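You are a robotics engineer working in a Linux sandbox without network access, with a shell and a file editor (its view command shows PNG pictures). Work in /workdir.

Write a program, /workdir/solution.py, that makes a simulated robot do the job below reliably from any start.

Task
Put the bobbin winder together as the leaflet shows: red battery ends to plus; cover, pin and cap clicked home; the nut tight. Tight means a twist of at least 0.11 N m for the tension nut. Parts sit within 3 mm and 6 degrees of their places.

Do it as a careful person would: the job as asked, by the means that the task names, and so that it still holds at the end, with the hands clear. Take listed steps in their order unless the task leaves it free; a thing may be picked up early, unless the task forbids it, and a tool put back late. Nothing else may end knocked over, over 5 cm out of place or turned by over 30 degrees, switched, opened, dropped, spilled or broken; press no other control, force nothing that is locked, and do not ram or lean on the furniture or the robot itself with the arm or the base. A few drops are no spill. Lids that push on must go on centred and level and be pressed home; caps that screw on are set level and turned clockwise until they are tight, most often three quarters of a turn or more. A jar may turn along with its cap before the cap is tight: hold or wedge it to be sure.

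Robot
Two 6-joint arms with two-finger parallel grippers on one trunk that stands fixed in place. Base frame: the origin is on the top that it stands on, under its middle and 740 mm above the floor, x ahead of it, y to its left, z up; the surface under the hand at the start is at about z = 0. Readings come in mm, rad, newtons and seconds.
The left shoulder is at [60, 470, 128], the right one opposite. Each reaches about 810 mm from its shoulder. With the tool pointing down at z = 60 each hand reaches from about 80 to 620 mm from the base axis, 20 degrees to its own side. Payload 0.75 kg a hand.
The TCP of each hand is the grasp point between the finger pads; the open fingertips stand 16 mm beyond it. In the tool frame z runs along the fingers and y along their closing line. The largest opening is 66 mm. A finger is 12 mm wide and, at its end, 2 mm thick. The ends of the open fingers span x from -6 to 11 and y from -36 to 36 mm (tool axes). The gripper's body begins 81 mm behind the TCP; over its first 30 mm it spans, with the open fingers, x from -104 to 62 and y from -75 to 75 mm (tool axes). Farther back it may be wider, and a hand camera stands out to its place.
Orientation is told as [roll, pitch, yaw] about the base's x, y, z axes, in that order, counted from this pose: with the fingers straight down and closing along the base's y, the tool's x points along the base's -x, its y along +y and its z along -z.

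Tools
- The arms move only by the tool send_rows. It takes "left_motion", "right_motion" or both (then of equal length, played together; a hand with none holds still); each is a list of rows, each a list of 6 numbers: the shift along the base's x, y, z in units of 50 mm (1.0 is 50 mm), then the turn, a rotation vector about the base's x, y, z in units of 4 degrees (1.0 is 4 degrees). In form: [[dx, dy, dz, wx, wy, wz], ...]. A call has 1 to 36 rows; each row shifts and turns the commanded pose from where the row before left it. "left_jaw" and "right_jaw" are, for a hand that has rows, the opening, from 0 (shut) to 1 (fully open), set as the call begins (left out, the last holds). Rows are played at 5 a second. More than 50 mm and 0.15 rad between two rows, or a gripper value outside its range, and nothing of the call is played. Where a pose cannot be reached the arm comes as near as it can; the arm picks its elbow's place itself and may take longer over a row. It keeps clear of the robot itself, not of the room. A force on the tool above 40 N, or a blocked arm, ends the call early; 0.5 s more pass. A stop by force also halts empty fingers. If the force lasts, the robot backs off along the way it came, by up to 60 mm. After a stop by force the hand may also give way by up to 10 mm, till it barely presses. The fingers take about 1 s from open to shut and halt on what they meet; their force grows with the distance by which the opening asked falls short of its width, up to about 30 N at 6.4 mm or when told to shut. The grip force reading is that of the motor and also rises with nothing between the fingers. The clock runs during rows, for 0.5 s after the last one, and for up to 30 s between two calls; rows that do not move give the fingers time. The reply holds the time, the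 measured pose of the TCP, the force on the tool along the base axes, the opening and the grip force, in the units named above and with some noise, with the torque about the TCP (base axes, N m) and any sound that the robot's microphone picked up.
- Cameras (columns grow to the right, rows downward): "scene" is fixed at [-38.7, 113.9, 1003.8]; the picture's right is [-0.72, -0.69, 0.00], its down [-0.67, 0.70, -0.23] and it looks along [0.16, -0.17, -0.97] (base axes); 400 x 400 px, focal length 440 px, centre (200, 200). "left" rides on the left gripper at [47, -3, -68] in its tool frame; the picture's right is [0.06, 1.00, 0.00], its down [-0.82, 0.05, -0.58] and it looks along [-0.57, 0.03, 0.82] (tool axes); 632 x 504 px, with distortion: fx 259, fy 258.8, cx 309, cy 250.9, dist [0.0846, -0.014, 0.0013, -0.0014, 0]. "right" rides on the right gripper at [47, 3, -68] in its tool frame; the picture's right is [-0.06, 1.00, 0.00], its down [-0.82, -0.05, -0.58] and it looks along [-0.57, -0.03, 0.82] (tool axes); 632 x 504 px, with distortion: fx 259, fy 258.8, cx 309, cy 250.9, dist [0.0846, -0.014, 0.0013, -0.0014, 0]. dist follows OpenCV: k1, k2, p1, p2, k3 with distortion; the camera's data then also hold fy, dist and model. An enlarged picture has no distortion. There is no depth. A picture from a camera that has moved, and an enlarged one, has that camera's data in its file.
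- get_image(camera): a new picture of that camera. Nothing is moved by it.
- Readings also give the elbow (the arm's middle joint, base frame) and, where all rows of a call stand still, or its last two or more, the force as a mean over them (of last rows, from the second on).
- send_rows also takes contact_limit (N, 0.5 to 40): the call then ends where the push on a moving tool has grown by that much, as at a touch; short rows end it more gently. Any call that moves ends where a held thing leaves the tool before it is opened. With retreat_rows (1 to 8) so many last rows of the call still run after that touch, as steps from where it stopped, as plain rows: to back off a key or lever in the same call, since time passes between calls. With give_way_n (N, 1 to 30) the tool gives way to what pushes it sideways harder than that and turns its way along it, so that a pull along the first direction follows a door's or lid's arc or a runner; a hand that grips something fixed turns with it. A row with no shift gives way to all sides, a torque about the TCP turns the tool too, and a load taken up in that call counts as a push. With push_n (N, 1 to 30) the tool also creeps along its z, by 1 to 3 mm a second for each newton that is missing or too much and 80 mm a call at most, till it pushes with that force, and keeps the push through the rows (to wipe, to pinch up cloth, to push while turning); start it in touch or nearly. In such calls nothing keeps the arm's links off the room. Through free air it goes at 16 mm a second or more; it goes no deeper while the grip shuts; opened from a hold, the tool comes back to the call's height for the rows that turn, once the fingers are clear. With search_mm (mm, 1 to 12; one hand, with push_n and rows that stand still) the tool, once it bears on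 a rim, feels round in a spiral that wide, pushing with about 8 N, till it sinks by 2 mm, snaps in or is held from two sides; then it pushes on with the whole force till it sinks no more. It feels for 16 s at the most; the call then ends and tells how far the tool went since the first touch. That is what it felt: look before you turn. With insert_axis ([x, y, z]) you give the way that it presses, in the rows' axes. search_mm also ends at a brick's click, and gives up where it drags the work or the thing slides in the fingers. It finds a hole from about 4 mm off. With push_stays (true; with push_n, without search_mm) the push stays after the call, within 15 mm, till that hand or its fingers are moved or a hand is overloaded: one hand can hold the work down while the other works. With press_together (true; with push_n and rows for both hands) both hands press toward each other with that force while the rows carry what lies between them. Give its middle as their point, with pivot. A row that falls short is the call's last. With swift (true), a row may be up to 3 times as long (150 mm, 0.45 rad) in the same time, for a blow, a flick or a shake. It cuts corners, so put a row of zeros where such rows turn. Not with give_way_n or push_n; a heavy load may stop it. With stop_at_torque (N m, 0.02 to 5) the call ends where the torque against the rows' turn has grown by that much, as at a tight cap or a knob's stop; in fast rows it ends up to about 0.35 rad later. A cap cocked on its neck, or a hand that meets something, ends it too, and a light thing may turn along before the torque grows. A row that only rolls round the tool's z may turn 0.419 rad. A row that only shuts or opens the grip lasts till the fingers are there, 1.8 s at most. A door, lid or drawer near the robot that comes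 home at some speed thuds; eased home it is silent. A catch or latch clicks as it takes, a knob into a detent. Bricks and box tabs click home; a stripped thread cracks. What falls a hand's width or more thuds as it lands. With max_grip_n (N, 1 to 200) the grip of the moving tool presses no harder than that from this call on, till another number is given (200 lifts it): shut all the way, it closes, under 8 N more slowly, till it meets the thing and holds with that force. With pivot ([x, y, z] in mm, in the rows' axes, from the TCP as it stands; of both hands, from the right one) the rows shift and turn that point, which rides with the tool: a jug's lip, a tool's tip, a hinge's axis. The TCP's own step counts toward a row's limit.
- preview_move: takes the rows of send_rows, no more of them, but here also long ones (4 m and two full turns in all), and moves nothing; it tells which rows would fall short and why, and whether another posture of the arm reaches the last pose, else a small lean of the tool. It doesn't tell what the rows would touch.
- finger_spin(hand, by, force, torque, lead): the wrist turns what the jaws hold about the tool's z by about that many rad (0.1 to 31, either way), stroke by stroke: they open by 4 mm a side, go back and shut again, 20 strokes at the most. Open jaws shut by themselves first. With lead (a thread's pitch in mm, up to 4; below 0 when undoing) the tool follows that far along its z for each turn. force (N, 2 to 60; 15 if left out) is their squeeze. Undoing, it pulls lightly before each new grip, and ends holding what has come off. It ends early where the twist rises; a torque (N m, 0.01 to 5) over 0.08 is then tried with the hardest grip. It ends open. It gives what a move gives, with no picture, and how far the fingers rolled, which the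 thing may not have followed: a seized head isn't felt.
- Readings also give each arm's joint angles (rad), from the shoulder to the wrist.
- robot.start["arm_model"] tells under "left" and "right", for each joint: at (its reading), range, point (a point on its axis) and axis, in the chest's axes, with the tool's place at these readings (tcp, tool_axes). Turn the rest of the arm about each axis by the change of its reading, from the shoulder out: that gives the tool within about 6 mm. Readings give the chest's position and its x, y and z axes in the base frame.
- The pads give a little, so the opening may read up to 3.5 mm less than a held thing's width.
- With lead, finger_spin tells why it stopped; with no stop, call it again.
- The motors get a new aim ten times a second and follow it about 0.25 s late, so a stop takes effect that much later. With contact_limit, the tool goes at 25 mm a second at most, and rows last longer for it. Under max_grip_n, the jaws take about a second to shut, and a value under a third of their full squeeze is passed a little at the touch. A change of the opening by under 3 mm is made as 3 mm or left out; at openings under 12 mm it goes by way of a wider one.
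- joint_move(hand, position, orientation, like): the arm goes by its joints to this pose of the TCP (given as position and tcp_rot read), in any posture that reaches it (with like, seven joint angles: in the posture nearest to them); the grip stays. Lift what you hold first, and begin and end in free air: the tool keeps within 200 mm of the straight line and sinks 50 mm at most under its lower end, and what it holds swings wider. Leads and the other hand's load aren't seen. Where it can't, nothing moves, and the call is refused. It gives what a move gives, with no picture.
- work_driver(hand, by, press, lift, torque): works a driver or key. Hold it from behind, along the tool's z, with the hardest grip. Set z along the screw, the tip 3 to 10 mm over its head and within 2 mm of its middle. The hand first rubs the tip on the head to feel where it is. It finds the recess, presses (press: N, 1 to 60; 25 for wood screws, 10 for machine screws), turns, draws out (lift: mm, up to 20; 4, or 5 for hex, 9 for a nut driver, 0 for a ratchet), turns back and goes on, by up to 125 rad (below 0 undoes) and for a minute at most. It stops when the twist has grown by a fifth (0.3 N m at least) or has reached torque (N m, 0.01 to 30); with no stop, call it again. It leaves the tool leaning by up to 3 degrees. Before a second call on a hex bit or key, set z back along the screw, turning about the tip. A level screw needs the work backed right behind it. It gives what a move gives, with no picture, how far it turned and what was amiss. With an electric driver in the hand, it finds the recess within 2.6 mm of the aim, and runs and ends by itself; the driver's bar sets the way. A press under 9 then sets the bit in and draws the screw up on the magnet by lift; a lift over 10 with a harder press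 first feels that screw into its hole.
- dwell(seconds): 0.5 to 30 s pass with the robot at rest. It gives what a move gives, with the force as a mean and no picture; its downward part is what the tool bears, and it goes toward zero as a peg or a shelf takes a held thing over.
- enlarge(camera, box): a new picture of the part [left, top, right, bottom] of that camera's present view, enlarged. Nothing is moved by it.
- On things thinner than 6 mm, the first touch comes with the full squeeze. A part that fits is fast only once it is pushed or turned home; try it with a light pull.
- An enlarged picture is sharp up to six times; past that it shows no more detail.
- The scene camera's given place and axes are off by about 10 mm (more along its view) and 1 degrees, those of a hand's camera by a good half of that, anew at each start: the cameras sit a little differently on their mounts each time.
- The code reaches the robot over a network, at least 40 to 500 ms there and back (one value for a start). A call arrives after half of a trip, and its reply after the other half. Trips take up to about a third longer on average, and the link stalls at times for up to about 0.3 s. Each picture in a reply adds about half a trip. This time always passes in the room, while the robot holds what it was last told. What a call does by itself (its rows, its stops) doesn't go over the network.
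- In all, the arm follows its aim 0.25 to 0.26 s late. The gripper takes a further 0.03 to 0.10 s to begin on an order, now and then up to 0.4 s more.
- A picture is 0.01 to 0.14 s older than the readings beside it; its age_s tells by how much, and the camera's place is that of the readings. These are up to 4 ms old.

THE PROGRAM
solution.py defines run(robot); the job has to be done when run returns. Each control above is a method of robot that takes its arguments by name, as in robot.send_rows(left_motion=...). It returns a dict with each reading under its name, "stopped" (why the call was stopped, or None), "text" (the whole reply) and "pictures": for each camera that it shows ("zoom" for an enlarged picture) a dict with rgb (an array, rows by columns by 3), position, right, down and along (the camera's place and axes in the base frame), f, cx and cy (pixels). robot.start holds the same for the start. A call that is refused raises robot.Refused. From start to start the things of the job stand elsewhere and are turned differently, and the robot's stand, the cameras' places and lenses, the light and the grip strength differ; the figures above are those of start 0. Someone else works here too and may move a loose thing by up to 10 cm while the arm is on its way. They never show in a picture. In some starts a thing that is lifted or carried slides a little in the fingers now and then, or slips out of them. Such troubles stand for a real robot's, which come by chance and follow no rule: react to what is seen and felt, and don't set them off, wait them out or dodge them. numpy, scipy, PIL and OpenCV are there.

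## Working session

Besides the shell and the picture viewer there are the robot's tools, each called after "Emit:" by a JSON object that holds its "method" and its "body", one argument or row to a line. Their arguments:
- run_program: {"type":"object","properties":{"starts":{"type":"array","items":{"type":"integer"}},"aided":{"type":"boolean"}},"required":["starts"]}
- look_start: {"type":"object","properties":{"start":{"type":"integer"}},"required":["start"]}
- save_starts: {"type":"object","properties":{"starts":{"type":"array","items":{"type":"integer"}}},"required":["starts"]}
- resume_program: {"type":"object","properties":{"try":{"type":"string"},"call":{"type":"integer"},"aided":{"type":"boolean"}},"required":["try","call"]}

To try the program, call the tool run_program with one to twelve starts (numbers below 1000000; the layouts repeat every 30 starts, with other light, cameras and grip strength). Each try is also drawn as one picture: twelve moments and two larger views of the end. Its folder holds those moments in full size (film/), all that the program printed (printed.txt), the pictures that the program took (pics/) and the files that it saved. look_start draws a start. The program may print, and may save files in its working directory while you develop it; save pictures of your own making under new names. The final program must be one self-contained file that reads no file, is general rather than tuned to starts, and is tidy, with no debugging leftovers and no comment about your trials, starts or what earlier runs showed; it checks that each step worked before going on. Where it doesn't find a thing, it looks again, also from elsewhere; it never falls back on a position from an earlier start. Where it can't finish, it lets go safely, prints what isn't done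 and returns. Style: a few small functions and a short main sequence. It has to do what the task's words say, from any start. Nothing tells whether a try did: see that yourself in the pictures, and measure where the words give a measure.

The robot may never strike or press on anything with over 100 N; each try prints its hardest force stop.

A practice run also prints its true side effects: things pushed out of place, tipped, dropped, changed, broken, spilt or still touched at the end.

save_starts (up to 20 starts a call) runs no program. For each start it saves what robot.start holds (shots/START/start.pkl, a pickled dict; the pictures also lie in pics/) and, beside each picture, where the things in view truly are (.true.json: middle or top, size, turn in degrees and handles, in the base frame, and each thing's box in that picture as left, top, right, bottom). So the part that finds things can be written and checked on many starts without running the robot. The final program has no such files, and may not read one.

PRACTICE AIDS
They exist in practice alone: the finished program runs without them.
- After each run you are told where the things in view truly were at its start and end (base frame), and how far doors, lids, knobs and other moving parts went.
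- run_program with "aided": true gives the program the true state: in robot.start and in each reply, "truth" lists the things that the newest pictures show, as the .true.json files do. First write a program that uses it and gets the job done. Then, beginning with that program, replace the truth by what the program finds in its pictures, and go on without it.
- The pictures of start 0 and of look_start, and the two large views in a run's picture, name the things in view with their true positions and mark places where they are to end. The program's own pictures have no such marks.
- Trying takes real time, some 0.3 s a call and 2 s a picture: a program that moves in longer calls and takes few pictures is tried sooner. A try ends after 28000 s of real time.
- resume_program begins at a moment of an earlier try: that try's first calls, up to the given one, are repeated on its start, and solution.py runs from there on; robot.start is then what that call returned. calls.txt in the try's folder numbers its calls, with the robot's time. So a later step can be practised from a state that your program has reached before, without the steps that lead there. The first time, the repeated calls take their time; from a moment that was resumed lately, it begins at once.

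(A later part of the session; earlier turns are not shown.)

Emit:
{"method": "run_program", "body": {
  "starts": [62,63,64,65,66,67,68,69,70,71,75,106]
}}

```text
start 62: the program ran to its end; ended at 1617 s after 895 calls; force stops 0; side effects: none; picture: runs/032_start62/film.png
truly, at the start (base frame, mm): bobbin winder body middle [256.0, 173.0, 42.0], turned -70.0 degrees; battery middle [228.0, -56.0, 15.0], turned 126.0 degrees; battery middle [174.0, -61.0, 15.0], turned 126.0 degrees; spool rest middle [358.0, -99.0, 19.0], turned -85.0 degrees; piecing thread spool middle [543.0, -291.0, 28.0], turned 107.0 degrees; tension disc middle [287.0, -40.0, 18.0], turned -85.0 degrees; tension disc middle [292.0, -90.0, 18.0], turned -85.0 degrees; tension spring middle [311.0, -193.0, 15.0], turned -75.0 degrees; large bobbin middle [306.0, -239.0, 20.0], turned -85.0 degrees; battery cover middle [213.0, -221.0, 18.0], turned 96.0 degrees; spool pin middle [371.0, -233.0, 57.0], turned -85.0 degrees; spool cap middle [119.0, -151.0, 8.0], turned -49.0 degrees; tension nut middle [252.0, -170.0, 16.0], turned -90.0 degrees; grey parts tray middle [272.0, -142.0, 13.0], turned -85.0 degrees; bobbin winder leaflet middle [557.0, -1.0, 133.0], turned -84.0 degrees
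truly, at the end (base frame, mm): bobbin winder body middle [255.0, 173.0, 42.0], turned -71.0 degrees; spool rest middle [238.0, 251.0, 54.0], turned 94.0 degrees; piecing thread spool middle [238.0, 252.0, 85.0], turned -85.0 degrees; tension disc middle [221.0, 167.0, 52.0], turned -26.0 degrees; large bobbin middle [247.0, 91.0, 52.0], turned -101.0 degrees; battery cover middle [302.0, 147.0, 46.0], turned 109.0 degrees; spool cap middle [238.0, 252.0, 121.0], turned -116.0 degrees; tension nut middle [221.0, 167.0, 75.0], turned -92.0 degrees; grey parts tray middle [271.0, -141.0, 13.0], turned -84.0 degrees
887s c486 the cap is not where it was

start 63: the program ran to its end; ended at 1347 s after 794 calls; force stops 0; side effects: none; picture: runs/032_start63/film.png
truly, at the start (base frame, mm): bobbin winder body middle [157.0, 205.0, 42.0], turned -63.0 degrees; battery middle [159.0, -50.0, 15.0], turned 157.0 degrees; battery middle [104.0, -50.0, 15.0], turned 157.0 degrees; spool rest middle [284.0, -105.0, 19.0], turned -90.0 degrees; piecing thread spool middle [390.0, -204.0, 28.0], turned -165.0 degrees; tension disc middle [219.0, -40.0, 18.0], turned -90.0 degrees; tension disc middle [219.0, -90.0, 18.0], turned -90.0 degrees; large bobbin middle [219.0, -240.0, 20.0], turned -90.0 degrees; battery cover middle [129.0, -190.0, 18.0], turned -90.0 degrees; spool pin middle [284.0, -240.0, 57.0], turned -90.0 degrees; spool cap middle [257.0, -21.0, 18.0], turned -179.0 degrees; tension nut middle [175.0, -191.0, 16.0], turned 70.0 degrees; bobbin winder leaflet middle [448.0, 70.0, 133.0], turned -91.0 degrees; grey parts tray middle [194.0, -140.0, 13.0], turned -90.0 degrees
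truly, at the end (base frame, mm): bobbin winder body middle [193.0, 214.0, 42.0], turned -57.0 degrees; spool rest middle [159.0, 287.0, 54.0], turned -163.0 degrees; piecing thread spool middle [159.0, 287.0, 85.0], turned 93.0 degrees; large bobbin middle [205.0, 133.0, 52.0], turned -27.0 degrees; battery cover middle [245.0, 200.0, 46.0], turned -57.0 degrees; spool cap middle [159.0, 286.0, 121.0], turned 108.0 degrees; tension nut middle [162.0, 200.0, 75.0], turned -128.0 degrees; grey parts tray middle [194.0, -140.0, 13.0], turned -90.0 degrees; bobbin winder leaflet middle [448.0, 70.0, 133.0], turned -91.0 degrees
486s c271 the spool is not where it was

start 64: the program ran to its end; ended at 1512 s after 1055 calls; force stops 0; side effects: none; picture: runs/032_start64/film.png
truly, at the start (base frame, mm): bobbin winder body middle [224.0, 136.0, 42.0], turned 20.0 degrees; battery middle [159.0, -100.0, 15.0], turned 136.0 degrees; battery middle [104.0, -100.0, 15.0], turned 136.0 degrees; spool rest middle [284.0, -155.0, 19.0], turned -90.0 degrees; piecing thread spool middle [213.0, -432.0, 28.0], turned -29.0 degrees; tension disc middle [219.0, -90.0, 18.0], turned -90.0 degrees; tension disc middle [219.0, -140.0, 18.0], turned -90.0 degrees; tension spring middle [169.0, -247.0, 15.0], turned 5.0 degrees; large bobbin middle [219.0, -290.0, 20.0], turned -90.0 degrees; battery cover middle [129.0, -240.0, 18.0], turned -90.0 degrees; spool pin middle [284.0, -290.0, 57.0], turned -90.0 degrees; spool cap middle [271.0, -250.0, 16.0], turned -165.0 degrees; tension nut middle [209.0, -206.0, 16.0], turned 135.0 degrees; bobbin winder leaflet middle [482.0, -17.0, 133.0], turned -90.0 degrees; grey parts tray middle [194.0, -190.0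, 13.0], turned -90.0 degrees
truly, at the end (base frame, mm): bobbin winder body middle [223.0, 131.0, 42.0], turned 20.0 degrees; spool rest middle [144.0, 114.0, 54.0], turned -132.0 degrees; piecing thread spool middle [144.0, 114.0, 85.0], turned 52.0 degrees; tension disc middle [230.0, 98.0, 52.0], turned -174.0 degrees; large bobbin middle [305.0, 125.0, 52.0], turned -160.0 degrees; battery cover middle [248.0, 179.0, 46.0], turned -160.0 degrees; spool cap middle [144.0, 114.0, 121.0], turned 125.0 degrees; tension nut middle [230.0, 98.0, 75.0], turned 74.0 degrees; grey parts tray middle [194.0, -190.0, 13.0], turned -90.0 degrees; bobbin winder leaflet middle [482.0, -17.0, 133.0], turned -90.0 degrees
387s c284 the second battery has slipped out

start 65: the program ran to its end; ended at 1174 s after 772 calls; force stops 0; side effects: none; picture: runs/032_start65/film.png
truly, at the start (base frame, mm): bobbin winder body middle [305.0, 211.0, 42.0], turned -90.0 degrees; battery middle [275.0, -47.0, 15.0], turned 144.0 degrees; battery middle [221.0, -36.0, 15.0], turned 144.0 degrees; spool rest middle [387.0, -125.0, 19.0], turned -101.0 degrees; piecing thread spool middle [373.0, -194.0, 36.0], turned -101.0 degrees; tension disc middle [336.0, -48.0, 18.0], turned -101.0 degrees; tension disc middle [326.0, -98.0, 18.0], turned -101.0 degrees; tension spring middle [257.0, -172.0, 15.0], turned 110.0 degrees; large bobbin middle [297.0, -245.0, 20.0], turned -101.0 degrees; battery cover middle [218.0, -178.0, 18.0], turned -101.0 degrees; spool pin middle [360.0, -257.0, 57.0], turned -101.0 degrees; spool cap middle [423.0, -7.0, 14.0], turned -128.0 degrees; tension nut middle [307.0, -196.0, 16.0], turned -101.0 degrees; grey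 parts tray middle [292.0, -142.0, 13.0], turned -101.0 degrees; bobbin winder leaflet middle [580.0, 75.0, 133.0], turned -90.0 degrees
truly, at the end (base frame, mm): bobbin winder body middle [303.0, 212.0, 42.0], turned -90.0 degrees; spool rest middle [314.0, 291.0, 54.0], turned -75.0 degrees; piecing thread spool middle [314.0, 291.0, 85.0], turned -43.0 degrees; large bobbin middle [268.0, 137.0, 52.0], turned -60.0 degrees; battery cover middle [338.0, 171.0, 46.0], turned 90.0 degrees; spool cap middle [314.0, 291.0, 122.0], turned -23.0 degrees; tension nut middle [269.0, 217.0, 75.0], turned -160.0 degrees; grey parts tray middle [291.0, -141.0, 13.0], turned -101.0 degrees; bobbin winder leaflet middle [580.0, 75.0, 133.0], turned -90.0 degrees
531s c347 the spool is not where it was

start 66: the program ran to its end; ended at 1433 s after 834 calls; force stops 0; side effects: none; picture: runs/032_start66/film.png
truly, at the start (base frame, mm): bobbin winder body middle [227.0, 104.0, 42.0], turned -93.0 degrees; battery middle [247.0, -112.0, 15.0], turned 122.0 degrees; battery middle [192.0, -115.0, 15.0], turned 122.0 degrees; spool rest middle [374.0, -162.0, 19.0], turned -88.0 degrees; piecing thread spool middle [377.0, -16.0, 28.0], turned 121.0 degrees; tension disc middle [306.0, -100.0, 18.0], turned -88.0 degrees; tension disc middle [308.0, -150.0, 18.0], turned -88.0 degrees; tension spring middle [276.0, -239.0, 15.0], turned 2.0 degrees; large bobbin middle [314.0, -300.0, 20.0], turned -88.0 degrees; battery cover middle [209.0, -271.0, 18.0], turned -111.0 degrees; spool pin middle [379.0, -297.0, 57.0], turned -88.0 degrees; spool cap middle [464.0, -326.0, 8.0], turned -8.0 degrees; tension nut middle [312.0, -250.0,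 16.0], turned -88.0 degrees; bobbin winder leaflet middle [544.0, -34.0, 133.0], turned -92.0 degrees; grey parts tray middle [285.0, -201.0, 13.0], turned -88.0 degrees
truly, at the end (base frame, mm): bobbin winder body middle [224.0, 107.0, 42.0], turned -95.0 degrees; spool rest middle [241.0, 185.0, 54.0], turned -110.0 degrees; piecing thread spool middle [241.0, 185.0, 85.0], turned 115.0 degrees; tension disc middle [191.0, 114.0, 48.0], turned -65.0 degrees; tension disc middle [191.0, 115.0, 52.0], turned -170.0 degrees; tension spring middle [190.0, 115.0, 61.0], turned 130.0 degrees; large bobbin middle [184.0, 35.0, 52.0], turned 55.0 degrees; battery cover middle [257.0, 64.0, 46.0], turned 85.0 degrees; spool cap middle [241.0, 186.0, 121.0], turned -178.0 degrees; tension nut middle [191.0, 115.0, 75.0], turned 124.0 degrees; grey parts tray middle [285.0, -200.0, 13.0], turned -87.0 degrees; bobbin winder leaflet middle [544.0, -34.0, 133.0], turned -92.0 degrees

start 67: the program ran to its end; ended at 1375 s after 877 calls; force stops 0; side effects: none; picture: runs/032_start67/film.png
truly, at the start (base frame, mm): bobbin winder body middle [145.0, 189.0, 42.0], turned -93.0 degrees; battery middle [159.0, -50.0, 15.0], turned 130.0 degrees; battery middle [104.0, -50.0, 15.0], turned 130.0 degrees; spool rest middle [284.0, -105.0, 19.0], turned -90.0 degrees; piecing thread spool middle [370.0, -292.0, 28.0], turned -48.0 degrees; tension disc middle [219.0, -40.0, 18.0], turned -90.0 degrees; tension disc middle [219.0, -90.0, 18.0], turned -90.0 degrees; large bobbin middle [219.0, -240.0, 20.0], turned -90.0 degrees; battery cover middle [129.0, -190.0, 18.0], turned -90.0 degrees; spool pin middle [284.0, -240.0, 57.0],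 turned -90.0 degrees; spool cap middle [300.0, 118.0, 8.0], turned -2.0 degrees; tension nut middle [219.0, -190.0, 16.0], turned -90.0 degrees; bobbin winder leaflet middle [443.0, -25.0, 133.0], turned -91.0 degrees; grey parts tray middle [194.0, -140.0, 13.0], turned -90.0 degrees
truly, at the end (base frame, mm): bobbin winder body middle [182.0, 194.0, 42.0], turned -99.0 degrees; spool rest middle [205.0, 271.0, 54.0], turned -84.0 degrees; piecing thread spool middle [205.0, 271.0, 85.0], turned -145.0 degrees; tension disc middle [149.0, 204.0, 48.0], turned -100.0 degrees; tension disc middle [149.0, 204.0, 52.0], turned -145.0 degrees; tension spring middle [150.0, 204.0, 61.0], turned -166.0 degrees; large bobbin middle [136.0, 125.0, 52.0], turned -25.0 degrees; battery cover middle [211.0, 148.0, 46.0], turned -99.0 degrees; spool cap middle [205.0, 271.0, 121.0], turned 80.0 degrees; tension nut middle [149.0, 204.0, 75.0], turned -136.0 degrees; grey parts tray middle [194.0, -140.0, 13.0], turned -90.0 degrees; bobbin winder leaflet middle [443.0, -25.0, 133.0], turned -91.0 degrees
886s c567 the cap does not go into its seat

start 68: the program ran to its end; ended at 1320 s after 759 calls; force stops 0; side effects: none; picture: runs/032_start68/film.png
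truly, at the start (base frame, mm): bobbin winder body middle [190.0, 206.0, 42.0], turned 74.0 degrees; battery middle [159.0, -50.0, 15.0], turned 162.0 degrees; battery middle [104.0, -50.0, 15.0], turned 162.0 degrees; spool rest middle [284.0, -105.0, 19.0], turned -90.0 degrees; piecing thread spool middle [424.0, -248.0, 28.0], turned -14.0 degrees; tension disc middle [219.0, -40.0, 18.0], turned -90.0 degrees; tension disc middle [219.0, -90.0, 18.0], turned -90.0 degrees; tension spring middle [175.0, -119.0, 15.0], turned 23.0 degrees; large bobbin middle [219.0, -240.0, 20.0], turned -90.0 degrees; battery cover middle [129.0, -190.0, 18.0], turned -90.0 degrees; spool pin middle [284.0, -240.0, 57.0], turned -90.0 degrees; spool cap middle [270.0, -13.0, 18.0], turned 109.0 degrees; tension nut middle [192.0, -194.0, 16.0], turned 137.0 degrees; bobbin winder leaflet middle [482.0, 49.0, 133.0], turned -92.0 degrees; grey parts tray middle [194.0, -140.0, 13.0], turned -90.0 degrees
truly, at the end (base frame, mm): bobbin winder body middle [190.0, 208.0, 42.0], turned 75.0 degrees; spool rest middle [159.0, 133.0, 54.0], turned -105.0 degrees; piecing thread spool middle [159.0, 134.0, 85.0], turned 91.0 degrees; tension disc middle [221.0, 195.0, 48.0], turned -106.0 degrees; tension disc middle [221.0, 195.0, 52.0], turned -166.0 degrees; large bobbin middle [243.0, 272.0, 52.0], turned -15.0 degrees; battery cover middle [166.0, 256.0, 46.0], turned -105.0 degrees; spool cap middle [159.0, 134.0, 121.0], turned 124.0 degrees; tension nut middle [221.0, 194.0, 75.0], turned -113.0 degrees; grey parts tray middle [194.0, -140.0, 13.0], turned -90.0 degrees; bobbin winder leaflet middle [482.0, 49.0, 133.0], turned -92.0 degrees

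start 69: the program ran to its end; ended at 2005 s after 1461 calls; force stops 0; side effects: none; picture: runs/032_start69/film.png
truly, at the start (base frame, mm): bobbin winder body middle [160.0, 220.0, 42.0], turned -109.0 degrees; battery middle [159.0, -50.0, 15.0], turned 157.0 degrees; battery middle [104.0, -50.0, 15.0], turned 157.0 degrees; spool rest middle [284.0, -105.0, 19.0], turned -90.0 degrees; piecing thread spool middle [344.0, -103.0, 28.0], turned -13.0 degrees; tension disc middle [219.0, -40.0, 18.0], turned -90.0 degrees; tension disc middle [219.0, -90.0, 18.0], turned -90.0 degrees; large bobbin middle [219.0, -240.0, 20.0], turned -90.0 degrees; battery cover middle [129.0, -190.0, 18.0], turned -90.0 degrees; spool pin middle [284.0, -240.0, 57.0], turned -90.0 degrees; spool cap middle [313.0, 10.0, 15.0], turned -158.0 degrees; tension nut middle [208.0, -193.0, 16.0], turned -34.0 degrees; bobbin winder leaflet middle [479.0, 20.0, 133.0], turned -90.0 degrees; grey parts tray middle [194.0, -140.0, 13.0], turned -90.0 degrees
truly, at the end (base frame, mm): bobbin winder body middle [160.0, 220.0, 42.0], turned -109.0 degrees; battery middle [190.0, 196.0, 43.0], turned 88.0 degrees; battery middle [172.0, 143.0, 43.0], turned 88.0 degrees; spool rest middle [284.0, -105.0, 19.0], turned -90.0 degrees; piecing thread spool middle [344.0, -103.0, 28.0], turned -13.0 degrees; tension disc middle [219.0, -40.0, 18.0], turned -90.0 degrees; tension disc middle [219.0, -90.0, 18.0], turned -90.0 degrees; large bobbin middle [219.0, -240.0, 20.0], turned -90.0 degrees; battery cover middle [119.0, -63.0, 20.0], turned -112.0 degrees; spool pin middle [284.0, -240.0, 57.0], turned -90.0 degrees; spool cap middle [313.0, 10.0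, 15.0], turned -158.0 degrees; tension nut middle [208.0, -193.0, 16.0], turned -34.0 degrees; grey parts tray middle [194.0, -140.0, 13.0], turned -90.0 degrees; bobbin winder leaflet middle [479.0, 20.0, 133.0], turned -90.0 degrees
319s c194 the cover has moved
354s c208 the cover has slipped out
545s c367 not found: cover
1985s c1461 the cover could not be fitted

start 70: the program ran to its end; ended at 1219 s after 815 calls; force stops 0; side effects: none; picture: runs/032_start70/film.png
truly, at the start (base frame, mm): bobbin winder body middle [253.0, 168.0, 42.0], turned 40.0 degrees; battery middle [259.0, -50.0, 15.0], turned 140.0 degrees; battery middle [204.0, -50.0, 15.0], turned 140.0 degrees; spool rest middle [384.0, -105.0, 19.0], turned -90.0 degrees; piecing thread spool middle [483.0, -273.0, 28.0], turned 76.0 degrees; tension disc middle [319.0, -40.0, 18.0], turned -90.0 degrees; tension disc middle [319.0, -90.0, 18.0], turned -90.0 degrees; tension spring middle [339.0, -152.0, 15.0], turned -113.0 degrees; large bobbin middle [319.0, -240.0, 20.0], turned -90.0 degrees; battery cover middle [229.0, -190.0, 18.0], turned -90.0 degrees; spool pin middle [384.0, -240.0, 57.0], turned -90.0 degrees; spool cap middle [445.0, -200.0, 13.0], turned 105.0 degrees; tension nut middle [319.0, -190.0, 16.0], turned -90.0 degrees; grey parts tray middle [294.0, -140.0, 13.0], turned -90.0 degrees; bobbin winder leaflet middle [581.0, 48.0, 133.0], turned -89.0 degrees
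truly, at the end (base frame, mm): bobbin winder body middle [253.0, 168.0, 42.0], turned 40.0 degrees; spool rest middle [185.0, 123.0, 54.0], turned -110.0 degrees; piecing thread spool middle [185.0, 124.0, 85.0], turned 176.0 degrees; tension disc middle [271.0, 138.0, 48.0], turned -141.0 degrees; tension disc middle [271.0, 138.0, 52.0], turned -156.0 degrees; tension spring middle [271.0, 138.0, 61.0], turned 59.0 degrees; large bobbin middle [332.0, 190.0, 52.0], turned -66.0 degrees; battery cover middle [261.0, 221.0, 46.0], turned 40.0 degrees; spool cap middle [185.0, 124.0, 121.0], turned -126.0 degrees; tension nut middle [271.0, 138.0, 75.0], turned 125.0 degrees; grey parts tray middle [294.0, -140.0, 13.0], turned -90.0 degrees; bobbin winder leaflet middle [581.0, 48.0, 133.0], turned -89.0 degrees
899s c611 the spring does not go into its seat

start 71: the program ran to its end; ended at 1698 s after 1090 calls; force stops 1, the hardest at 40 N; side effects: none; picture: runs/032_start71/film.png
truly, at the start (base frame, mm): bobbin winder body middle [219.0, 117.0, 42.0], turned 80.0 degrees; battery middle [218.0, -108.0, 15.0], turned 171.0 degrees; battery middle [163.0, -113.0, 15.0], turned 171.0 degrees; spool rest middle [348.0, -150.0, 19.0], turned -84.0 degrees; piecing thread spool middle [335.0, -209.0, 36.0], turned 101.0 degrees; tension disc middle [277.0, -92.0, 18.0], turned -84.0 degrees; tension disc middle [282.0, -142.0, 18.0], turned -84.0 degrees; tension spring middle [283.0, -246.0, 15.0], turned 124.0 degrees; large bobbin middle [297.0, -291.0, 20.0], turned -84.0 degrees; battery cover middle [182.0, -225.0, 18.0], turned -65.0 degrees; spool pin middle [361.0, -284.0, 57.0], turned -84.0 degrees; spool cap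 middle [375.0, -30.0, 15.0], turned 45.0 degrees; tension nut middle [247.0, -208.0, 16.0], turned 178.0 degrees; bobbin winder leaflet middle [521.0, -48.0, 133.0], turned -89.0 degrees; grey parts tray middle [262.0, -194.0, 13.0], turned -84.0 degrees
truly, at the end (base frame, mm): bobbin winder body middle [219.0, 118.0, 42.0], turned 80.0 degrees; spool rest middle [194.0, 40.0, 54.0], turned -100.0 degrees; piecing thread spool middle [195.0, 41.0, 85.0], turned 34.0 degrees; tension disc middle [251.0, 106.0, 48.0], turned -85.0 degrees; tension disc middle [251.0, 107.0, 52.0], turned -115.0 degrees; tension spring middle [251.0, 107.0, 61.0], turned 21.0 degrees; large bobbin middle [265.0, 185.0, 52.0], turned -130.0 degrees; battery cover middle [190.0, 163.0, 46.0], turned -100.0 degrees; spool cap middle [195.0, 41.0, 121.0], turned 65.0 degrees; tension nut middle [251.0, 107.0, 75.0], turned 60.0 degrees; grey parts tray middle [262.0, -194.0, 13.0], turned -84.0 degrees; bobbin winder leaflet middle [521.0, -48.0, 133.0], turned -89.0 degrees
1366s c900 not found: nut

start 75: the program ran to its end; ended at 1391 s after 814 calls; force stops 0; side effects: none; picture: runs/032_start75/film.png
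truly, at the start (base frame, mm): bobbin winder body middle [143.0, 203.0, 42.0], turned -94.0 degrees; battery middle [164.0, -70.0, 15.0], turned 167.0 degrees; battery middle [110.0, -79.0, 15.0], turned 167.0 degrees; spool rest middle [296.0, -104.0, 19.0], turned -81.0 degrees; piecing thread spool middle [291.0, -168.0, 36.0], turned -9.0 degrees; tension disc middle [222.0, -51.0, 18.0], turned -81.0 degrees; tension disc middle [230.0, -100.0, 18.0], turned -81.0 degrees; tension spring middle [187.0, -185.0, 15.0], turned -68.0 degrees; large bobbin middle [254.0, -248.0, 20.0], turned -81.0 degrees; battery cover middle [133.0, -184.0, 18.0], turned -93.0 degrees; spool pin middle [318.0, -238.0, 57.0], turned -81.0 degrees; spool cap middle [294.0, 105.0, 8.0], turned 32.0 degrees; tension nut middle [190.0, -132.0, 16.0], turned -78.0 degrees; bobbin winder leaflet middle [479.0, 20.0, 133.0], turned -90.0 degrees; grey parts tray middle [213.0, -153.0, 13.0], turned -81.0 degrees
truly, at the end (base frame, mm): bobbin winder body middle [180.0, 204.0, 42.0], turned -98.0 degrees; spool rest middle [201.0, 281.0, 54.0], turned -84.0 degrees; piecing thread spool middle [201.0, 281.0, 85.0], turned -4.0 degrees; tension disc middle [146.0, 213.0, 48.0], turned -113.0 degrees; tension disc middle [146.0, 213.0, 52.0], turned -113.0 degrees; tension spring middle [146.0, 213.0, 61.0], turned -127.0 degrees; large bobbin middle [135.0, 134.0, 52.0], turned -53.0 degrees; battery cover middle [210.0, 159.0, 46.0], turned -98.0 degrees; spool cap middle [201.0, 281.0, 121.0], turned 23.0 degrees; tension nut middle [147.0, 213.0, 75.0], turned -92.0 degrees; grey parts tray middle [213.0, -153.0, 13.0], turned -81.0 degrees; bobbin winder leaflet middle [479.0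, 20.0, 133.0], turned -90.0 degrees

start 106: the program ran to its end; ended at 1452 s after 812 calls; force stops 0; side effects: none; picture: runs/032_start106/film.png
truly, at the start (base frame, mm): bobbin winder body middle [208.0, 194.0, 42.0], turned 43.0 degrees; battery middle [163.0, -56.0, 15.0], turned 128.0 degrees; battery middle [108.0, -60.0, 15.0], turned 128.0 degrees; spool rest middle [291.0, -103.0, 19.0], turned -86.0 degrees; piecing thread spool middle [421.0, -286.0, 28.0], turned -29.0 degrees; tension disc middle [222.0, -43.0, 18.0], turned -86.0 degrees; tension disc middle [226.0, -92.0, 18.0], turned -86.0 degrees; tension spring middle [243.0, -141.0, 15.0], turned 133.0 degrees; large bobbin middle [235.0, -242.0, 20.0], turned -86.0 degrees; battery cover middle [128.0, -214.0, 18.0], turned -111.0 degrees; spool pin middle [300.0, -238.0, 57.0], turned -86.0 degrees; spool cap middle [34.0, -173.0, 8.0], turned -89.0 degrees; tension nut middle [232.0, -192.0, 16.0], turned -86.0 degrees; bobbin winder leaflet middle [462.0, 23.0, 133.0], turned -89.0 degrees; grey parts tray middle [204.0, -144.0, 13.0], turned -86.0 degrees
truly, at the end (base frame, mm): bobbin winder body middle [205.0, 196.0, 42.0], turned 43.0 degrees; spool rest middle [139.0, 149.0, 54.0], turned 133.0 degrees; piecing thread spool middle [140.0, 149.0, 85.0], turned 88.0 degrees; tension disc middle [225.0, 168.0, 48.0], turned -122.0 degrees; tension disc middle [225.0, 169.0, 52.0], turned 117.0 degrees; large bobbin middle [283.0, 223.0, 52.0], turned -17.0 degrees; battery cover middle [210.0, 250.0, 46.0], turned 43.0 degrees; spool cap middle [140.0, 149.0, 121.0], turned -86.0 degrees; tension nut middle [225.0, 168.0, 75.0], turned -129.0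 degrees; grey parts tray middle [204.0, -143.0, 13.0], turned -86.0 degrees; bobbin winder leaflet middle [462.0, 23.0, 133.0], turned -89.0 degrees
218s c111 the first battery has moved
842s c455 the cap is not where it was
```

```bash
cd /workdir; awk '/^install second battery/{p=1} p{print}' runs/032_start69/log.txt | cut -c1-260 | head -90
```

```text
install second battery  t=302 cpu=65 call=189
-- advance cover call 189 t=302
take relay right cover 1.8 lean 0 t=302 cpu=70
  [043] measure r cover q=0.94 s=1.0 at (124.6,-131.9,8) tilt 0.0 d=(-59.6,-3.7,0,0,0,-1.4)
SETBACK the cover has moved
Trying again: the cover has moved.
-- advance cover call 195 t=326
take relay right cover 6.3 lean 10 t=326 cpu=78
  [044] measure r cover q=0.80 s=1.0 at (124.6,-132.6,8.1) tilt 0.0 d=(0.8,0.1,0.1,0,0,0)
    lower r (0.2,-0.3,17.6|3) (0.1,-0.5,2.0|3) (0.2,-0.1,0.2|3)
    width 27.8 28.6 23.0
-- advance cover call 204 t=346
    ! r 350 205 ['stopped in row 7 (right hand): the held thing left the tool; the commanded pose is now the measured one']
SETBACK the right arm was stopped
Trying again: the right arm was stopped.
SETBACK the cover has slipped out
Trying again: the cover has slipped out.
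  [045] measure s cover q=0.10 s=1.0 at (134.6,-206.4,8) tilt 0.0 d=(15.6,4.2,0,0,0,0)
search_small scene [('cover', None)] t=364 cpu=99 call=231
  [046] measure r cover q=0.00 s=0.7 at (130.1,-190.9,8) tilt 0.0 d=(0,0,0,0,0,0)
search_small right [('cover', None)] t=391 cpu=115 call=250
  [047] measure r cover q=0.08 s=1.0 at (123.1,-204.8,8) tilt 0.0 d=(13.8,-7.3,0,0,0,-0.1)
search_small right [('cover', None)] t=413 cpu=123 call=261
search_small right [('cover', None)] t=430 cpu=131 call=272
search_small right [('cover', None)] t=443 cpu=139 call=282
  [048] measure l cover q=0.00 s=0.0 at (130.1,-190.9,8) tilt 0.0 d=(0,0,0,0,0,0)
search_small left [('cover', None)] t=461 cpu=159 call=306
search_small left [('cover', None)] t=488 cpu=174 call=321
  [049] measure l cover q=0.00 s=0.0 at (130.1,-190.9,8) tilt 0.0 d=(0,0,0,0,0,0)
search_small left [('cover', None)] t=509 cpu=186 call=335
search_small left [('cover', None)] t=533 cpu=193 call=345
  [050] measure s cover q=0.10 s=1.0 at (131.9,-206.4,8) tilt 0.0 d=(15.6,1.5,0,0,0,-0.1)
search_small scene [('cover', None)] t=545 cpu=213 call=367
-- advance cover call 367 t=545
SETBACK not found: cover
Trying again: not found: cover.
  [051] measure s cover q=0.10 s=1.0 at (131.6,-206.4,8) tilt 0.0 d=(15.6,1.2,0,0,0,-0.1)
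  [052] measure s pin q=0.78 s=0.8 at (286.7,-239.1,8) tilt 0.0 d=(1.6,0.6,0,0,0,0)
  [053] measure s rest q=0.93 s=1.0 at (284,-103,15) tilt 0.0 d=(0.4,0.8,0,0,0,0)
  [054] measure s cap q=0.07 s=1.0 at (277.2,-34.3,15) tilt 1.3 d=(-3.4,-4.6,0,-0.6,1.1,0)
  [055] measure s first disc q=0.75 s=1.0 at (217.2,-39.1,16) tilt 0.0 d=(0.1,0.3,0,0,0,0)
  [056] measure s second disc q=0.78 s=1.0 at (218.2,-89.4,16) tilt 0.0 d=(0.4,0.3,0,0,0,0)
  [057] measure s spring q=0.15 s=1.0 at (214.1,-139.3,8) tilt 0.0 d=(0.2,-4.9,0,0,0,0)
  [058] measure s nut q=0.10 s=1.0 at (219.6,-193.5,8) tilt 0.6 d=(4.5,-0.6,0,0.4,0.3,0)
  [059] measure s bobbin q=0.94 s=1.0 at (221.3,-240,14) tilt 0.0 d=(1.1,0.2,0,0,0,0)
  [060] measure s nut q=0.85 s=1.0 at (210.3,-192.8,8.1) tilt 7.2 d=(1.2,0.3,0,1.3,-4.9,0)
  [061] measure s spring q=0.84 s=1.0 at (166.3,-96.5,8) tilt 0.0 d=(0.1,0.2,0,0,0,0)
  [062] measure s cap q=0.83 s=1.0 at (311.3,10,7.6) tilt 22.2 d=(0,0.3,0.3,-0.6,0.4,0)
  [063] measure s spool q=0.74 s=0.9 at (344.8,-100.2,0) tilt 0.0 d=(0,0.1,0,0,0,0)
search_small scene [('cover', None), ('pin', [287.0, -239.0, 8.0]), ('rest', [284.0, -103.0, 15.0]), ('spool', [345.0, -100.0, -0.0]), ('cap', [311.0, 10.0, 8.0]), ('first disc', [217.0, -39.0, 16.0]), ('second disc', [218.0, -89.0, 16.0]), ('spring', [166.0, 
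search_small right [('cover', None)] t=608 cpu=262 call=416
  [064] measure r cover q=0.09 s=1.0 at (127.1,-204.9,8) tilt 0.0 d=(14,-3.3,0,0,0,0)
search_small right [('cover', None)] t=628 cpu=270 call=427
search_small right [('cover', None)] t=648 cpu=278 call=437
search_small right [('cover', None)] t=660 cpu=289 call=450
  [065] measure l cover q=0.00 s=0.0 at (130.1,-190.9,8) tilt 0.0 d=(0,0,0,0,0,0)
search_small left [('cover', None)] t=682 cpu=309 call=474
search_small left [('cover', None)] t=709 cpu=318 call=485
  [066] measure l cover q=0.11 s=1.0 at (115.4,-186,8) tilt 0.0 d=(-5.2,-14.6,0,0,0,-0.2)
search_small left [('cover', None)] t=724 cpu=326 call=496
search_small left [('cover', None)] t=744 cpu=333 call=505
  [067] measure s cover q=0.10 s=1.0 at (132.7,-206.4,8) tilt 0.0 d=(15.6,2.3,0,0,0,-0.1)
search_small scene [('cover', None)] t=754 cpu=352 call=527
-- advance cover call 527 t=754
SETBACK not found: cover
Trying again: not found: cover.
  [068] measure s cover q=0.10 s=1.0 at (131.9,-206.4,8) tilt 0.0 d=(15.6,1.5,0,0,0,0)
  [069] measure s pin q=0.79 s=0.8 at (286.8,-239.2,8) tilt 0.0 d=(1.6,0.6,0,0,0,0)
  [070] measure s rest q=0.95 s=1.0 at (284,-103,15) tilt 0.0 d=(0.4,0.8,0,0,0,0)
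  [071] measure s cap q=0.07 s=1.0 at (277.2,-34.3,15) tilt 1.2 d=(-3.4,-4.6,0,-0.6,1,0)
  [072] measure s first disc q=0.73 s=1.0 at (217.2,-39.1,16) tilt 0.0 d=(0.1,0.3,0,0,0,0)
  [073] measure s second disc q=0.77 s=1.0 at (218.2,-89.4,16) tilt 0.0 d=(0.4,0.3,0,0,0,0)
  [074] measure s spring q=0.08 s=1.0 at (220.2,-135.6,8) tilt 0.0 d=(-3.3,1.3,0,0,0,0)
  [075] measure s nut q=0.14 s=1.0 at (215.6,-185.9,8) tilt 0.9 d=(-3.1,-4.3,0,-0.9,-0.3,0)
  [076] measure s bobbin q=0.93 s=1.0 at (221.3,-240.1,14) tilt 0.0 d=(1.1,0.2,0,0,0,0)
  [077] measure s nut q=0.83 s=1.0 at (210.3,-192.8,8.1) tilt 6.9 d=(1.1,0.3,0,1.4,-4.8,0)
  [078] measure s cap q=0.84 s=1.0 at (311.3,10,7.5) tilt 22.1 d=(0,0.2,0.1,-0.5,0.4,0)
  [079] measure s spring q=0.85 s=1.0 at (166.3,-96.5,8) tilt 0.0 d=(0.1,0.2,0,0,0,0)
  [080] measure s spool q=0.74 s=0.9 at (344.8,-100.2,0) tilt 0.0 d=(0,0.1,0,0,0,0)
search_small scene [('cover', None), ('pin', [287.0, -239.0, 8.0]), ('rest', [284.0, -103.0, 15.0]), ('spool', [345.0, -100.0, -0.0]), ('cap', [311.0, 10.0, 7.0]), ('first disc', [217.0, -39.0, 16.0]), ('second disc', [218.0, -89.0, 16.0]), ('spring', [166.0, 
search_small right [('cover', None)] t=815 cpu=399 call=576
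  [081] measure r cover q=0.00 s=0.7 at (130.1,-190.9,8) tilt 0.0 d=(0,0,0,0,0,0)
search_small right [('cover', None)] t=836 cpu=406 call=586
search_small right [('cover', None)] t=855 cpu=413 call=595
search_small right [('cover', None)] t=867 cpu=424 call=607
  [082] measure l cover q=0.00 s=0.0 at (130.1,-190.9,8) tilt 0.0 d=(0,0,0,0,0,0)
search_small left [('cover', None)] t=888 cpu=443 call=630
search_small left [('cover', None)] t=914 cpu=452 call=640
  [083] measure l cover q=0.00 s=0.2 at (130.1,-190.9,8) tilt 0.0 d=(0,0,0,0,0,0)
search_small left [('cover', None)] t=930 cpu=464 call=654
```

View /workdir/runs/032_start69/film.png

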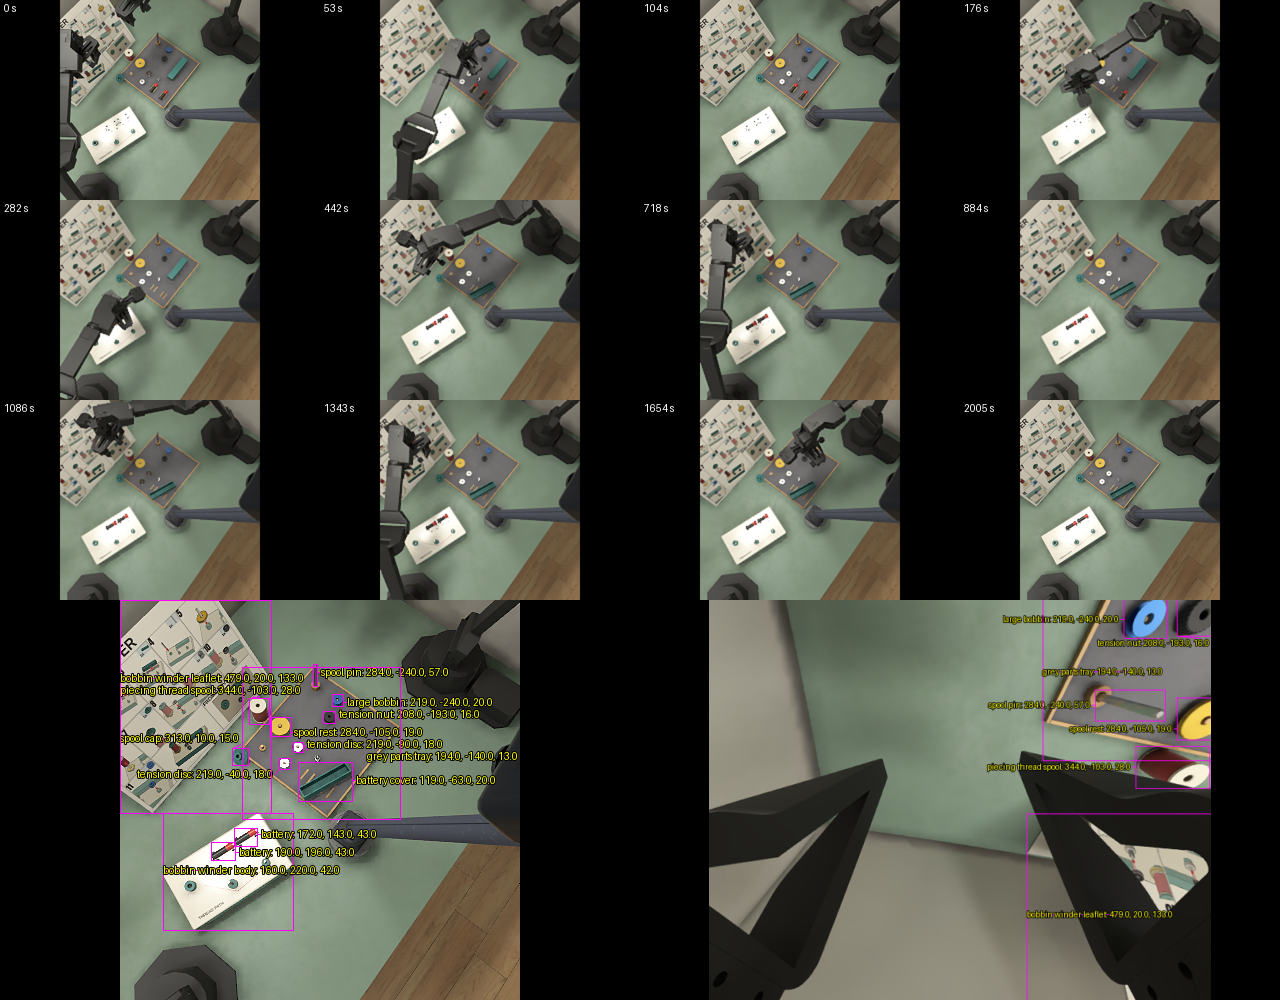

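```bash
cd /workdir && sed -n '198,209p' runs/032_start69/calls.txt | cut -c1-700; echo; awk '/^install first battery/{p=1} p{print} /^install second battery/{p=0}' runs/032_start64/log.txt | cut -c1-260 | head -70
```

```text
198 336.5 s enlarge
199 337.9 s send_rows
200 339.3 s send_rows
201 341.5 s send_rows
202 342.3 s send_rows
203 344.1 s send_rows
204 346.1 s send_rows
205 349.6 s send_rows
206 351.0 s send_rows
207 352.6 s send_rows
208 354.3 s send_rows
209 359.1 s send_rows

install first battery  t=355 cpu=124 call=269
-- advance second battery call 269 t=355
take relay right second battery 3.1 lean 20 t=355 cpu=127
  [043] measure r second battery q=0.79 s=1.0 at (103.5,-100.6,8.1) tilt 0.0 d=(2.6,0.8,0.1,0,0,-0.6)
    lower r (-0.1,0.2,14.7|2) (0.5,0.9,1.9|2) (0.4,0.6,0.4|4)
    width 49.5 14 22.2
    ! r 382 281 ['stopped in row 8 (right hand): the held thing left the tool; the commanded pose is now the measured one']
SETBACK the right arm was stopped
Trying again: the right arm was stopped.
SETBACK the second battery has slipped out
Trying again: the second battery has slipped out.
  [044] measure s second battery q=0.00 s=0.1 at (103.6,-98.9,8) tilt 0.0 d=(0,0,0,0,0,0)
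  [045] measure s spring q=0.16 s=0.9 at (217.9,-188.1,8) tilt 0.0 d=(0.3,-1.5,0,0,0,0)
  [046] measure s spring q=0.19 s=1.0 at (277.2,-125.6,8) tilt 0.0 d=(-0.1,-0.1,0,0,0,0)
  [047] measure s spring q=0.30 s=0.7 at (311,-301.2,8) tilt 0.0 d=(0.3,-1,0,0,0,0)
  [048] measure s spring q=0.25 s=1.0 at (94.1,-360.3,0) tilt 0.0 d=(-0.2,-0.3,0,0,0,0)
search_small scene [('second battery', None), ('spring', None)] t=397 cpu=150 call=310
  [049] measure r second battery q=0.80 s=0.8 at (102.6,-100.1,8) tilt 0.0 d=(1.2,-1,0,0,0,-2.4)
  [050] measure r spring q=0.22 s=0.6 at (216.2,-192.1,8) tilt 0.0 d=(4.2,-3.2,0,0,0,0)
search_small right [('second battery', [103.0, -100.0, 8.0]), ('spring', None)] t=427 cpu=154 call=330
search_small right [('spring', None)] t=435 cpu=155 call=340
search_small right [('spring', None)] t=447 cpu=157 call=349
search_small right [('spring', None)] t=453 cpu=159 call=361
  [051] measure l spring q=0.26 s=0.9 at (215.1,-188,8) tilt 0.0 d=(0.2,-4.4,0,0,0,0)
  [052] measure l spring q=0.61 s=1.0 at (166.3,-240,8) tilt 0.0 d=(0.4,0.1,0,0,0,0)
search_small left [('spring', [166.0, -240.0, 8.0])] t=465 cpu=163 call=386
-- advance second battery call 388 t=476
take relay right second battery 4.0 lean 15 t=476 cpu=166
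  [053] measure r second battery q=0.83 s=1.0 at (104.6,-102.1,8) tilt 0.0 d=(1.9,2,0,0,0,0)
    lower r (0.2,0.0,14.7|2) (0.3,0.0,1.5|2) (0.4,0.6,0.2|6)
    width 49.5 14 22.5
-- advance second battery call 397 t=493
    width 49.5 14 22.1
  [054] measure_held r second battery q=0.91 s=1.0 at (254,-1.1,41.1) tilt 4.8 d=(0.1,-0.6,2.5,0,-0.3,0.1)
    lower r (-0.3,-0.6,10.8|2) (0.3,0.0,3.5|2) (0.4,0.2,3.4|11)
set_down right  t=509 cpu=168 call=406
-- advance second battery call 406 t=509
take fit left second battery 2.9 lean 5 t=509 cpu=168
  [055] measure l second battery q=0.86 s=1.0 at (251.9,1,0.1) tilt 0.0 d=(-1.8,1.3,0.1,0,0,0.3)
    lower l (-0.3,0.7,15.0|2) (0.1,0.0,1.6|3) (0.0,0.1,0.9|2)
    width 12.9 14 21.8
-- advance second battery call 418 t=532
    width 12.9 14 21.6
  [056] measure_held l second battery q=0.91 s=0.8 at (268.6,200.2,90) tilt 1.1 d=(2.7,0.1,2.7,-0.1,-0.9,0.2)
  [057] measure_body l  q=0.85 s=0.3 at (216.8,140.4,0.7) tilt 0.2 d=(-0.6,-0.4,0.3,0,0.1,0)
    lower l (0.3,-0.7,17.5|3) (-0.2,0.1,13.7|2) (-0.3,0.6,11.7|2) (0.6,0.3,10.8|4) (1.0,0.1,10.5|5) (0.9,0.8,8.4|3) (0.7,1.0,4.0|2) (1.1,0.9,1.8|2) (1.4,0.2,1.2|7) (1.5,0.1,0.8|16)
  [058] measure l second battery q=0.86 s=1.0 at (267.3,197.5,36.7) tilt 0.2 d=(-0.7,-0.3,0,0,0,-0.2)
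install second battery  t=561 cpu=170 call=442
```

```bash
cd /workdir && echo == 67; awk '/^install spool/{p=1} p{print} /^install cap/{p=0}' runs/032_start67/log.txt | cut -c1-230 | grep -v width | head -40; echo == 70; awk '/^install second disc/{p=1} p{print} /^install spring/{p=0}' runs/032_start70/log.txt | cut -c1-250| grep -v width  | head -40; echo == 71; grep -n -B8 -A8 "force" runs/032_start71/log.txt | cut -c1-250 | head -40
```

```text
== 67
install spool  t=743 cpu=86 call=454
-- advance cap call 454 t=743
take fit left cap 2.0 lean 2 t=743 cpu=86
  [068] measure l cap q=1.00 s=1.0 at (298.2,114.1,0.5) tilt 1.1 d=(4.6,-0.1,-9.2,-1.5,1.3,0)
    lower l (0.4,-0.0,13.6|3) (-0.1,0.7,1.9|2) (-0.1,0.6,-0.2|3)
-- advance cap call 463 t=757
  [069] measure_held l cap q=0.96 s=0.7 at (205.3,267.8,173.4) tilt 0.8 d=(1,0.2,-0.7,0.3,-0.4,0)
  [070] measure_body l  q=0.96 s=0.5 at (181.8,189.5,0.1) tilt 0.2 d=(0,-0.1,0.3,0,0.1,0)
  [071] measure_post l  q=0.61 s=1.0 at (200.6,267.5,134.3) tilt 0.2 d=(-0.3,-2.3,0,0,0,0)
    lower l (-0.3,0.3,25.0|2) (-0.2,0.6,21.8|2) (0.1,0.1,20.3|3) (0.3,-0.0,19.8|4) (1.2,-1.4,19.8|9)
    lower l (-0.1,-0.5,24.9|2) (-0.7,0.3,21.5|2) (-0.9,0.7,19.8|4) (-0.8,0.7,19.7|6)
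    lower l (0.2,-0.5,24.9|2) (-0.1,0.1,21.3|2) (-0.2,0.4,20.3|3) (0.2,-0.1,19.5|6) (0.7,-1.2,19.6|11)
    lower l (0.6,-0.1,24.5|2) (0.2,0.4,20.5|2) (0.6,-0.4,19.5|8)
    lower l (0.6,-0.1,25.0|2) (0.4,0.5,21.9|2) (0.2,0.4,20.5|3) (0.6,-0.2,19.9|6)
    lower l (0.4,-0.4,24.5|3) (-0.3,0.4,20.6|2) (0.3,0.3,19.5|8)
    lower l (0.4,0.5,24.3|3) (0.2,1.0,21.0|2) (0.0,0.5,19.8|4) (0.8,-0.3,19.6|8)
    lower l (-0.1,1.2,24.3|3) (0.3,0.5,21.2|2) (0.3,0.1,20.2|3) (0.7,-0.4,19.5|7)
    lower l (-0.8,1.1,23.4|2) (0.1,-0.0,20.3|3) (0.4,-0.6,19.7|10)
    lower l (0.0,1.3,24.2|3) (0.2,0.5,20.2|4) (0.9,-1.4,19.5|12)
    lower l (-0.2,0.3,24.8|3) (-0.4,0.1,20.0|3) (0.8,-0.9,19.4|12)
SETBACK the cap does not go into its seat
Trying again: the cap does not go into its seat.
-- advance cap call 569 t=889
  [072] measure_held l cap q=0.88 s=0.7 at (202.2,268.3,171.2) tilt 0.2 d=(-0.1,0,0.3,-0.2,0.1,0)
  [073] measure_body l  q=0.97 s=0.2 at (181.5,189.3,0.2) tilt 0.2 d=(0.2,-0.2,0.1,-0.2,0,0)
  [074] measure_post l  q=0.62 s=1.0 at (204.7,265.3,134.4) tilt 0.2 d=(1.1,1.8,0,0,0,0)
    lower l (0.2,0.1,26.4|2) (0.3,-0.2,22.8|2) (0.7,-0.5,21.4|2) (-0.1,0.2,19.4|2) (-0.0,0.1,18.9|2) (-0.0,-0.1,15.9|4) (-0.2,0.5,13.5|2) (-0.0,0.3,11.8|2) (-0.2,0.4,8.2|3) (-0.4,0.2,4.7|3) (-0.5,0.1,1.0|3) (0.0,0.2,0.1|6) (0.3,-0
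    ! l 914 593 ['heard: snap']
    press [ 0.59 -0.08 -1.05] [-0.9, 1.5, 13.8]
  [075] measure l cap q=0.91 s=0.9 at (204.2,267.2,112.7) tilt 1.2 d=(-0.8,1.7,-0.7,-0.1,-1.3,0)
install cap  t=919 cpu=90 call=596
== 70
install second disc  t=804 cpu=76 call=548
-- advance spring call 548 t=804
take relay right spring 2.8 lean 0 t=804 cpu=80
  [082] measure r spring q=0.82 s=1.0 at (332.4,-152.7,8) tilt 0.0 d=(0,2.8,0,0,0,0)
    lower r (-0.0,-0.1,14.2|2) (0.1,0.4,1.3|1) (0.1,0.1,-1.1|2)
-- advance spring call 560 t=828
  [083] measure_held r spring q=0.81 s=0.9 at (278.4,22.3,40.1) tilt 0.4 d=(2,0.1,0.6,-0.1,-0.2,0)
    lower r (-0.5,-1.2,10.3|2) (-0.2,-0.1,1.9|2) (0.4,0.0,0.2|6) (0.4,0.0,0.1|5) (0.6,0.3,0.1|6)
set_down right  t=848 cpu=83 call=571
-- advance spring call 571 t=848
take fit left spring 2.4 lean 0 t=848 cpu=83
  [084] measure l spring q=0.67 s=1.0 at (281.5,25.6,0) tilt 0.0 d=(-1.2,2.9,0,0,0,0)
    lower l (-0.3,0.9,13.3|1) (0.0,-0.3,0.7|1) (0.4,-1.2,0.2|1)
-- advance spring call 582 t=868
  [085] measure_held l spring q=0.77 s=0.8 at (265.6,137.2,122.3) tilt 0.5 d=(0.2,0,0,0.1,-0.3,0)
  [086] measure_body l  q=0.89 s=0.1 at (248.6,165.8,0.9) tilt 0.2 d=(-0.1,-0.4,0.5,-0.1,0.1,0)
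  [087] measure_post l  q=0.84 s=1.0 at (266.4,136,85) tilt 0.2 d=(-0.5,-0.3,0,0,0,0)
    lower l (-0.5,0.5,33.8|2) (0.3,-0.6,30.9|3) (-0.1,0.1,29.2|3) (-0.1,0.2,28.9|2) (-0.5,0.4,26.4|2) (0.1,0.1,25.0|3) (0.3,-0.1,22.1|3) (-0.1,0.5,15.8|4) (0.7,-0.6,10.0|2) (0.2,-0.3,6.7|2) (0.2,0.4,4.1|2) (0.4,0.4,1.5|2) (0.1,0.1,-0.8|2) (0.3,0.2,-2
SETBACK the spring does not go into its seat
Trying again: the spring does not go into its seat.
-- advance spring call 613 t=907
  [088] measure_held l spring q=0.72 s=0.8 at (268.7,136.7,124.1) tilt 0.2 d=(0.5,0.2,-0.2,0,-0.2,0)
  [089] measure_body l  q=0.94 s=0.3 at (248.9,165.9,0.9) tilt 0.1 d=(0.3,-0.1,0,0,-0.3,0)
  [090] measure_post l  q=0.75 s=1.0 at (266.5,136.2,84.9) tilt 0.1 d=(-0.1,-0.2,0,0,0,0)
    lower l (-0.2,0.4,34.4|2) (0.1,-0.1,30.8|3) (0.2,-0.2,29.9|1) (-0.0,-0.2,28.0|3) (0.3,-0.5,26.8|2) (0.2,-0.0,24.7|2) (-0.1,0.1,21.8|2) (0.2,-0.2,15.1|3) (0.0,0.0,9.8|3) (0.3,-0.4,7.2|2) (0.3,-0.2,4.7|2) (0.1,0.0,1.3|3) (0.0,0.1,-0.5|2) (0.3,-0.2,
  [091] measure l spring q=0.88 s=0.8 at (266.8,136.6,54.9) tilt 0.1 d=(-0.2,0.4,0,0,0,0)
install spring  t=944 cpu=87 call=646
== 71
98--- advance cover call 336 t=537
99-    width 27.5 28.6 25.2
100-  [048] measure_held l cover q=0.87 s=0.9 at (189.5,168.2,91.2) tilt 0.6 d=(-0.1,0,0,0.1,0,0)
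101-  [049] measure_body l  q=0.93 s=0.0 at (218.8,122.9,0) tilt 0.3 d=(-0.1,0.2,0.3,0.2,-0.2,-0.1)
102-    lower l (0.1,-0.9,18.8|3) (-0.0,-0.0,15.0|3) (-0.0,-0.4,14.1|3) (-0.2,-0.5,13.0|2) (-0.0,-0.5,11.2|2) (-0.1,-0.5,9.1|3) (0.2,-0.6,7.9|2) (0.3,-0.9,6.5|7) (0.1,-1.3,4.8|8) (0.7,-1.6,2.2|8) (0.9,-1.9,0.8|9) (1.0,-2.1,0.6|14)
103-    press [ 0.43 -1.15  0.45] [-1.1, 0.8, 13.4]
104-    ! l 572 361 ['heard: snap']
105-    press [ 0.77 -1.4  -0.42] [-1.1, 0.4, 16.4]
106:    ! l 573 362 ['stopped in row 2 (left hand): the force on the tool passed its limit at 40 N (the readings are from after the stop); the commanded pose is now the measured one']
107-SETBACK the left arm was stopped
108-  [050] measure l cover q=0.91 s=1.0 at (189.3,168.1,36.3) tilt 0.3 d=(-0.1,-0.4,0,0,0,0)
109-install cover  t=578 cpu=100 call=365
110--- advance pin call 365 t=578
111-take relay right spool 1.0 lean 0 t=578 cpu=101
112-  [051] measure r spool q=0.57 s=1.0 at (339.5,-202.9,8.1) tilt 0.0 d=(-0.6,0.6,0.1,0,0,0)
113-    lower r (1.2,-0.1,24.7|3) (0.6,0.0,2.1|2) (0.1,-0.3,-0.4|2)
114-    width 37.1 37 22.9
```

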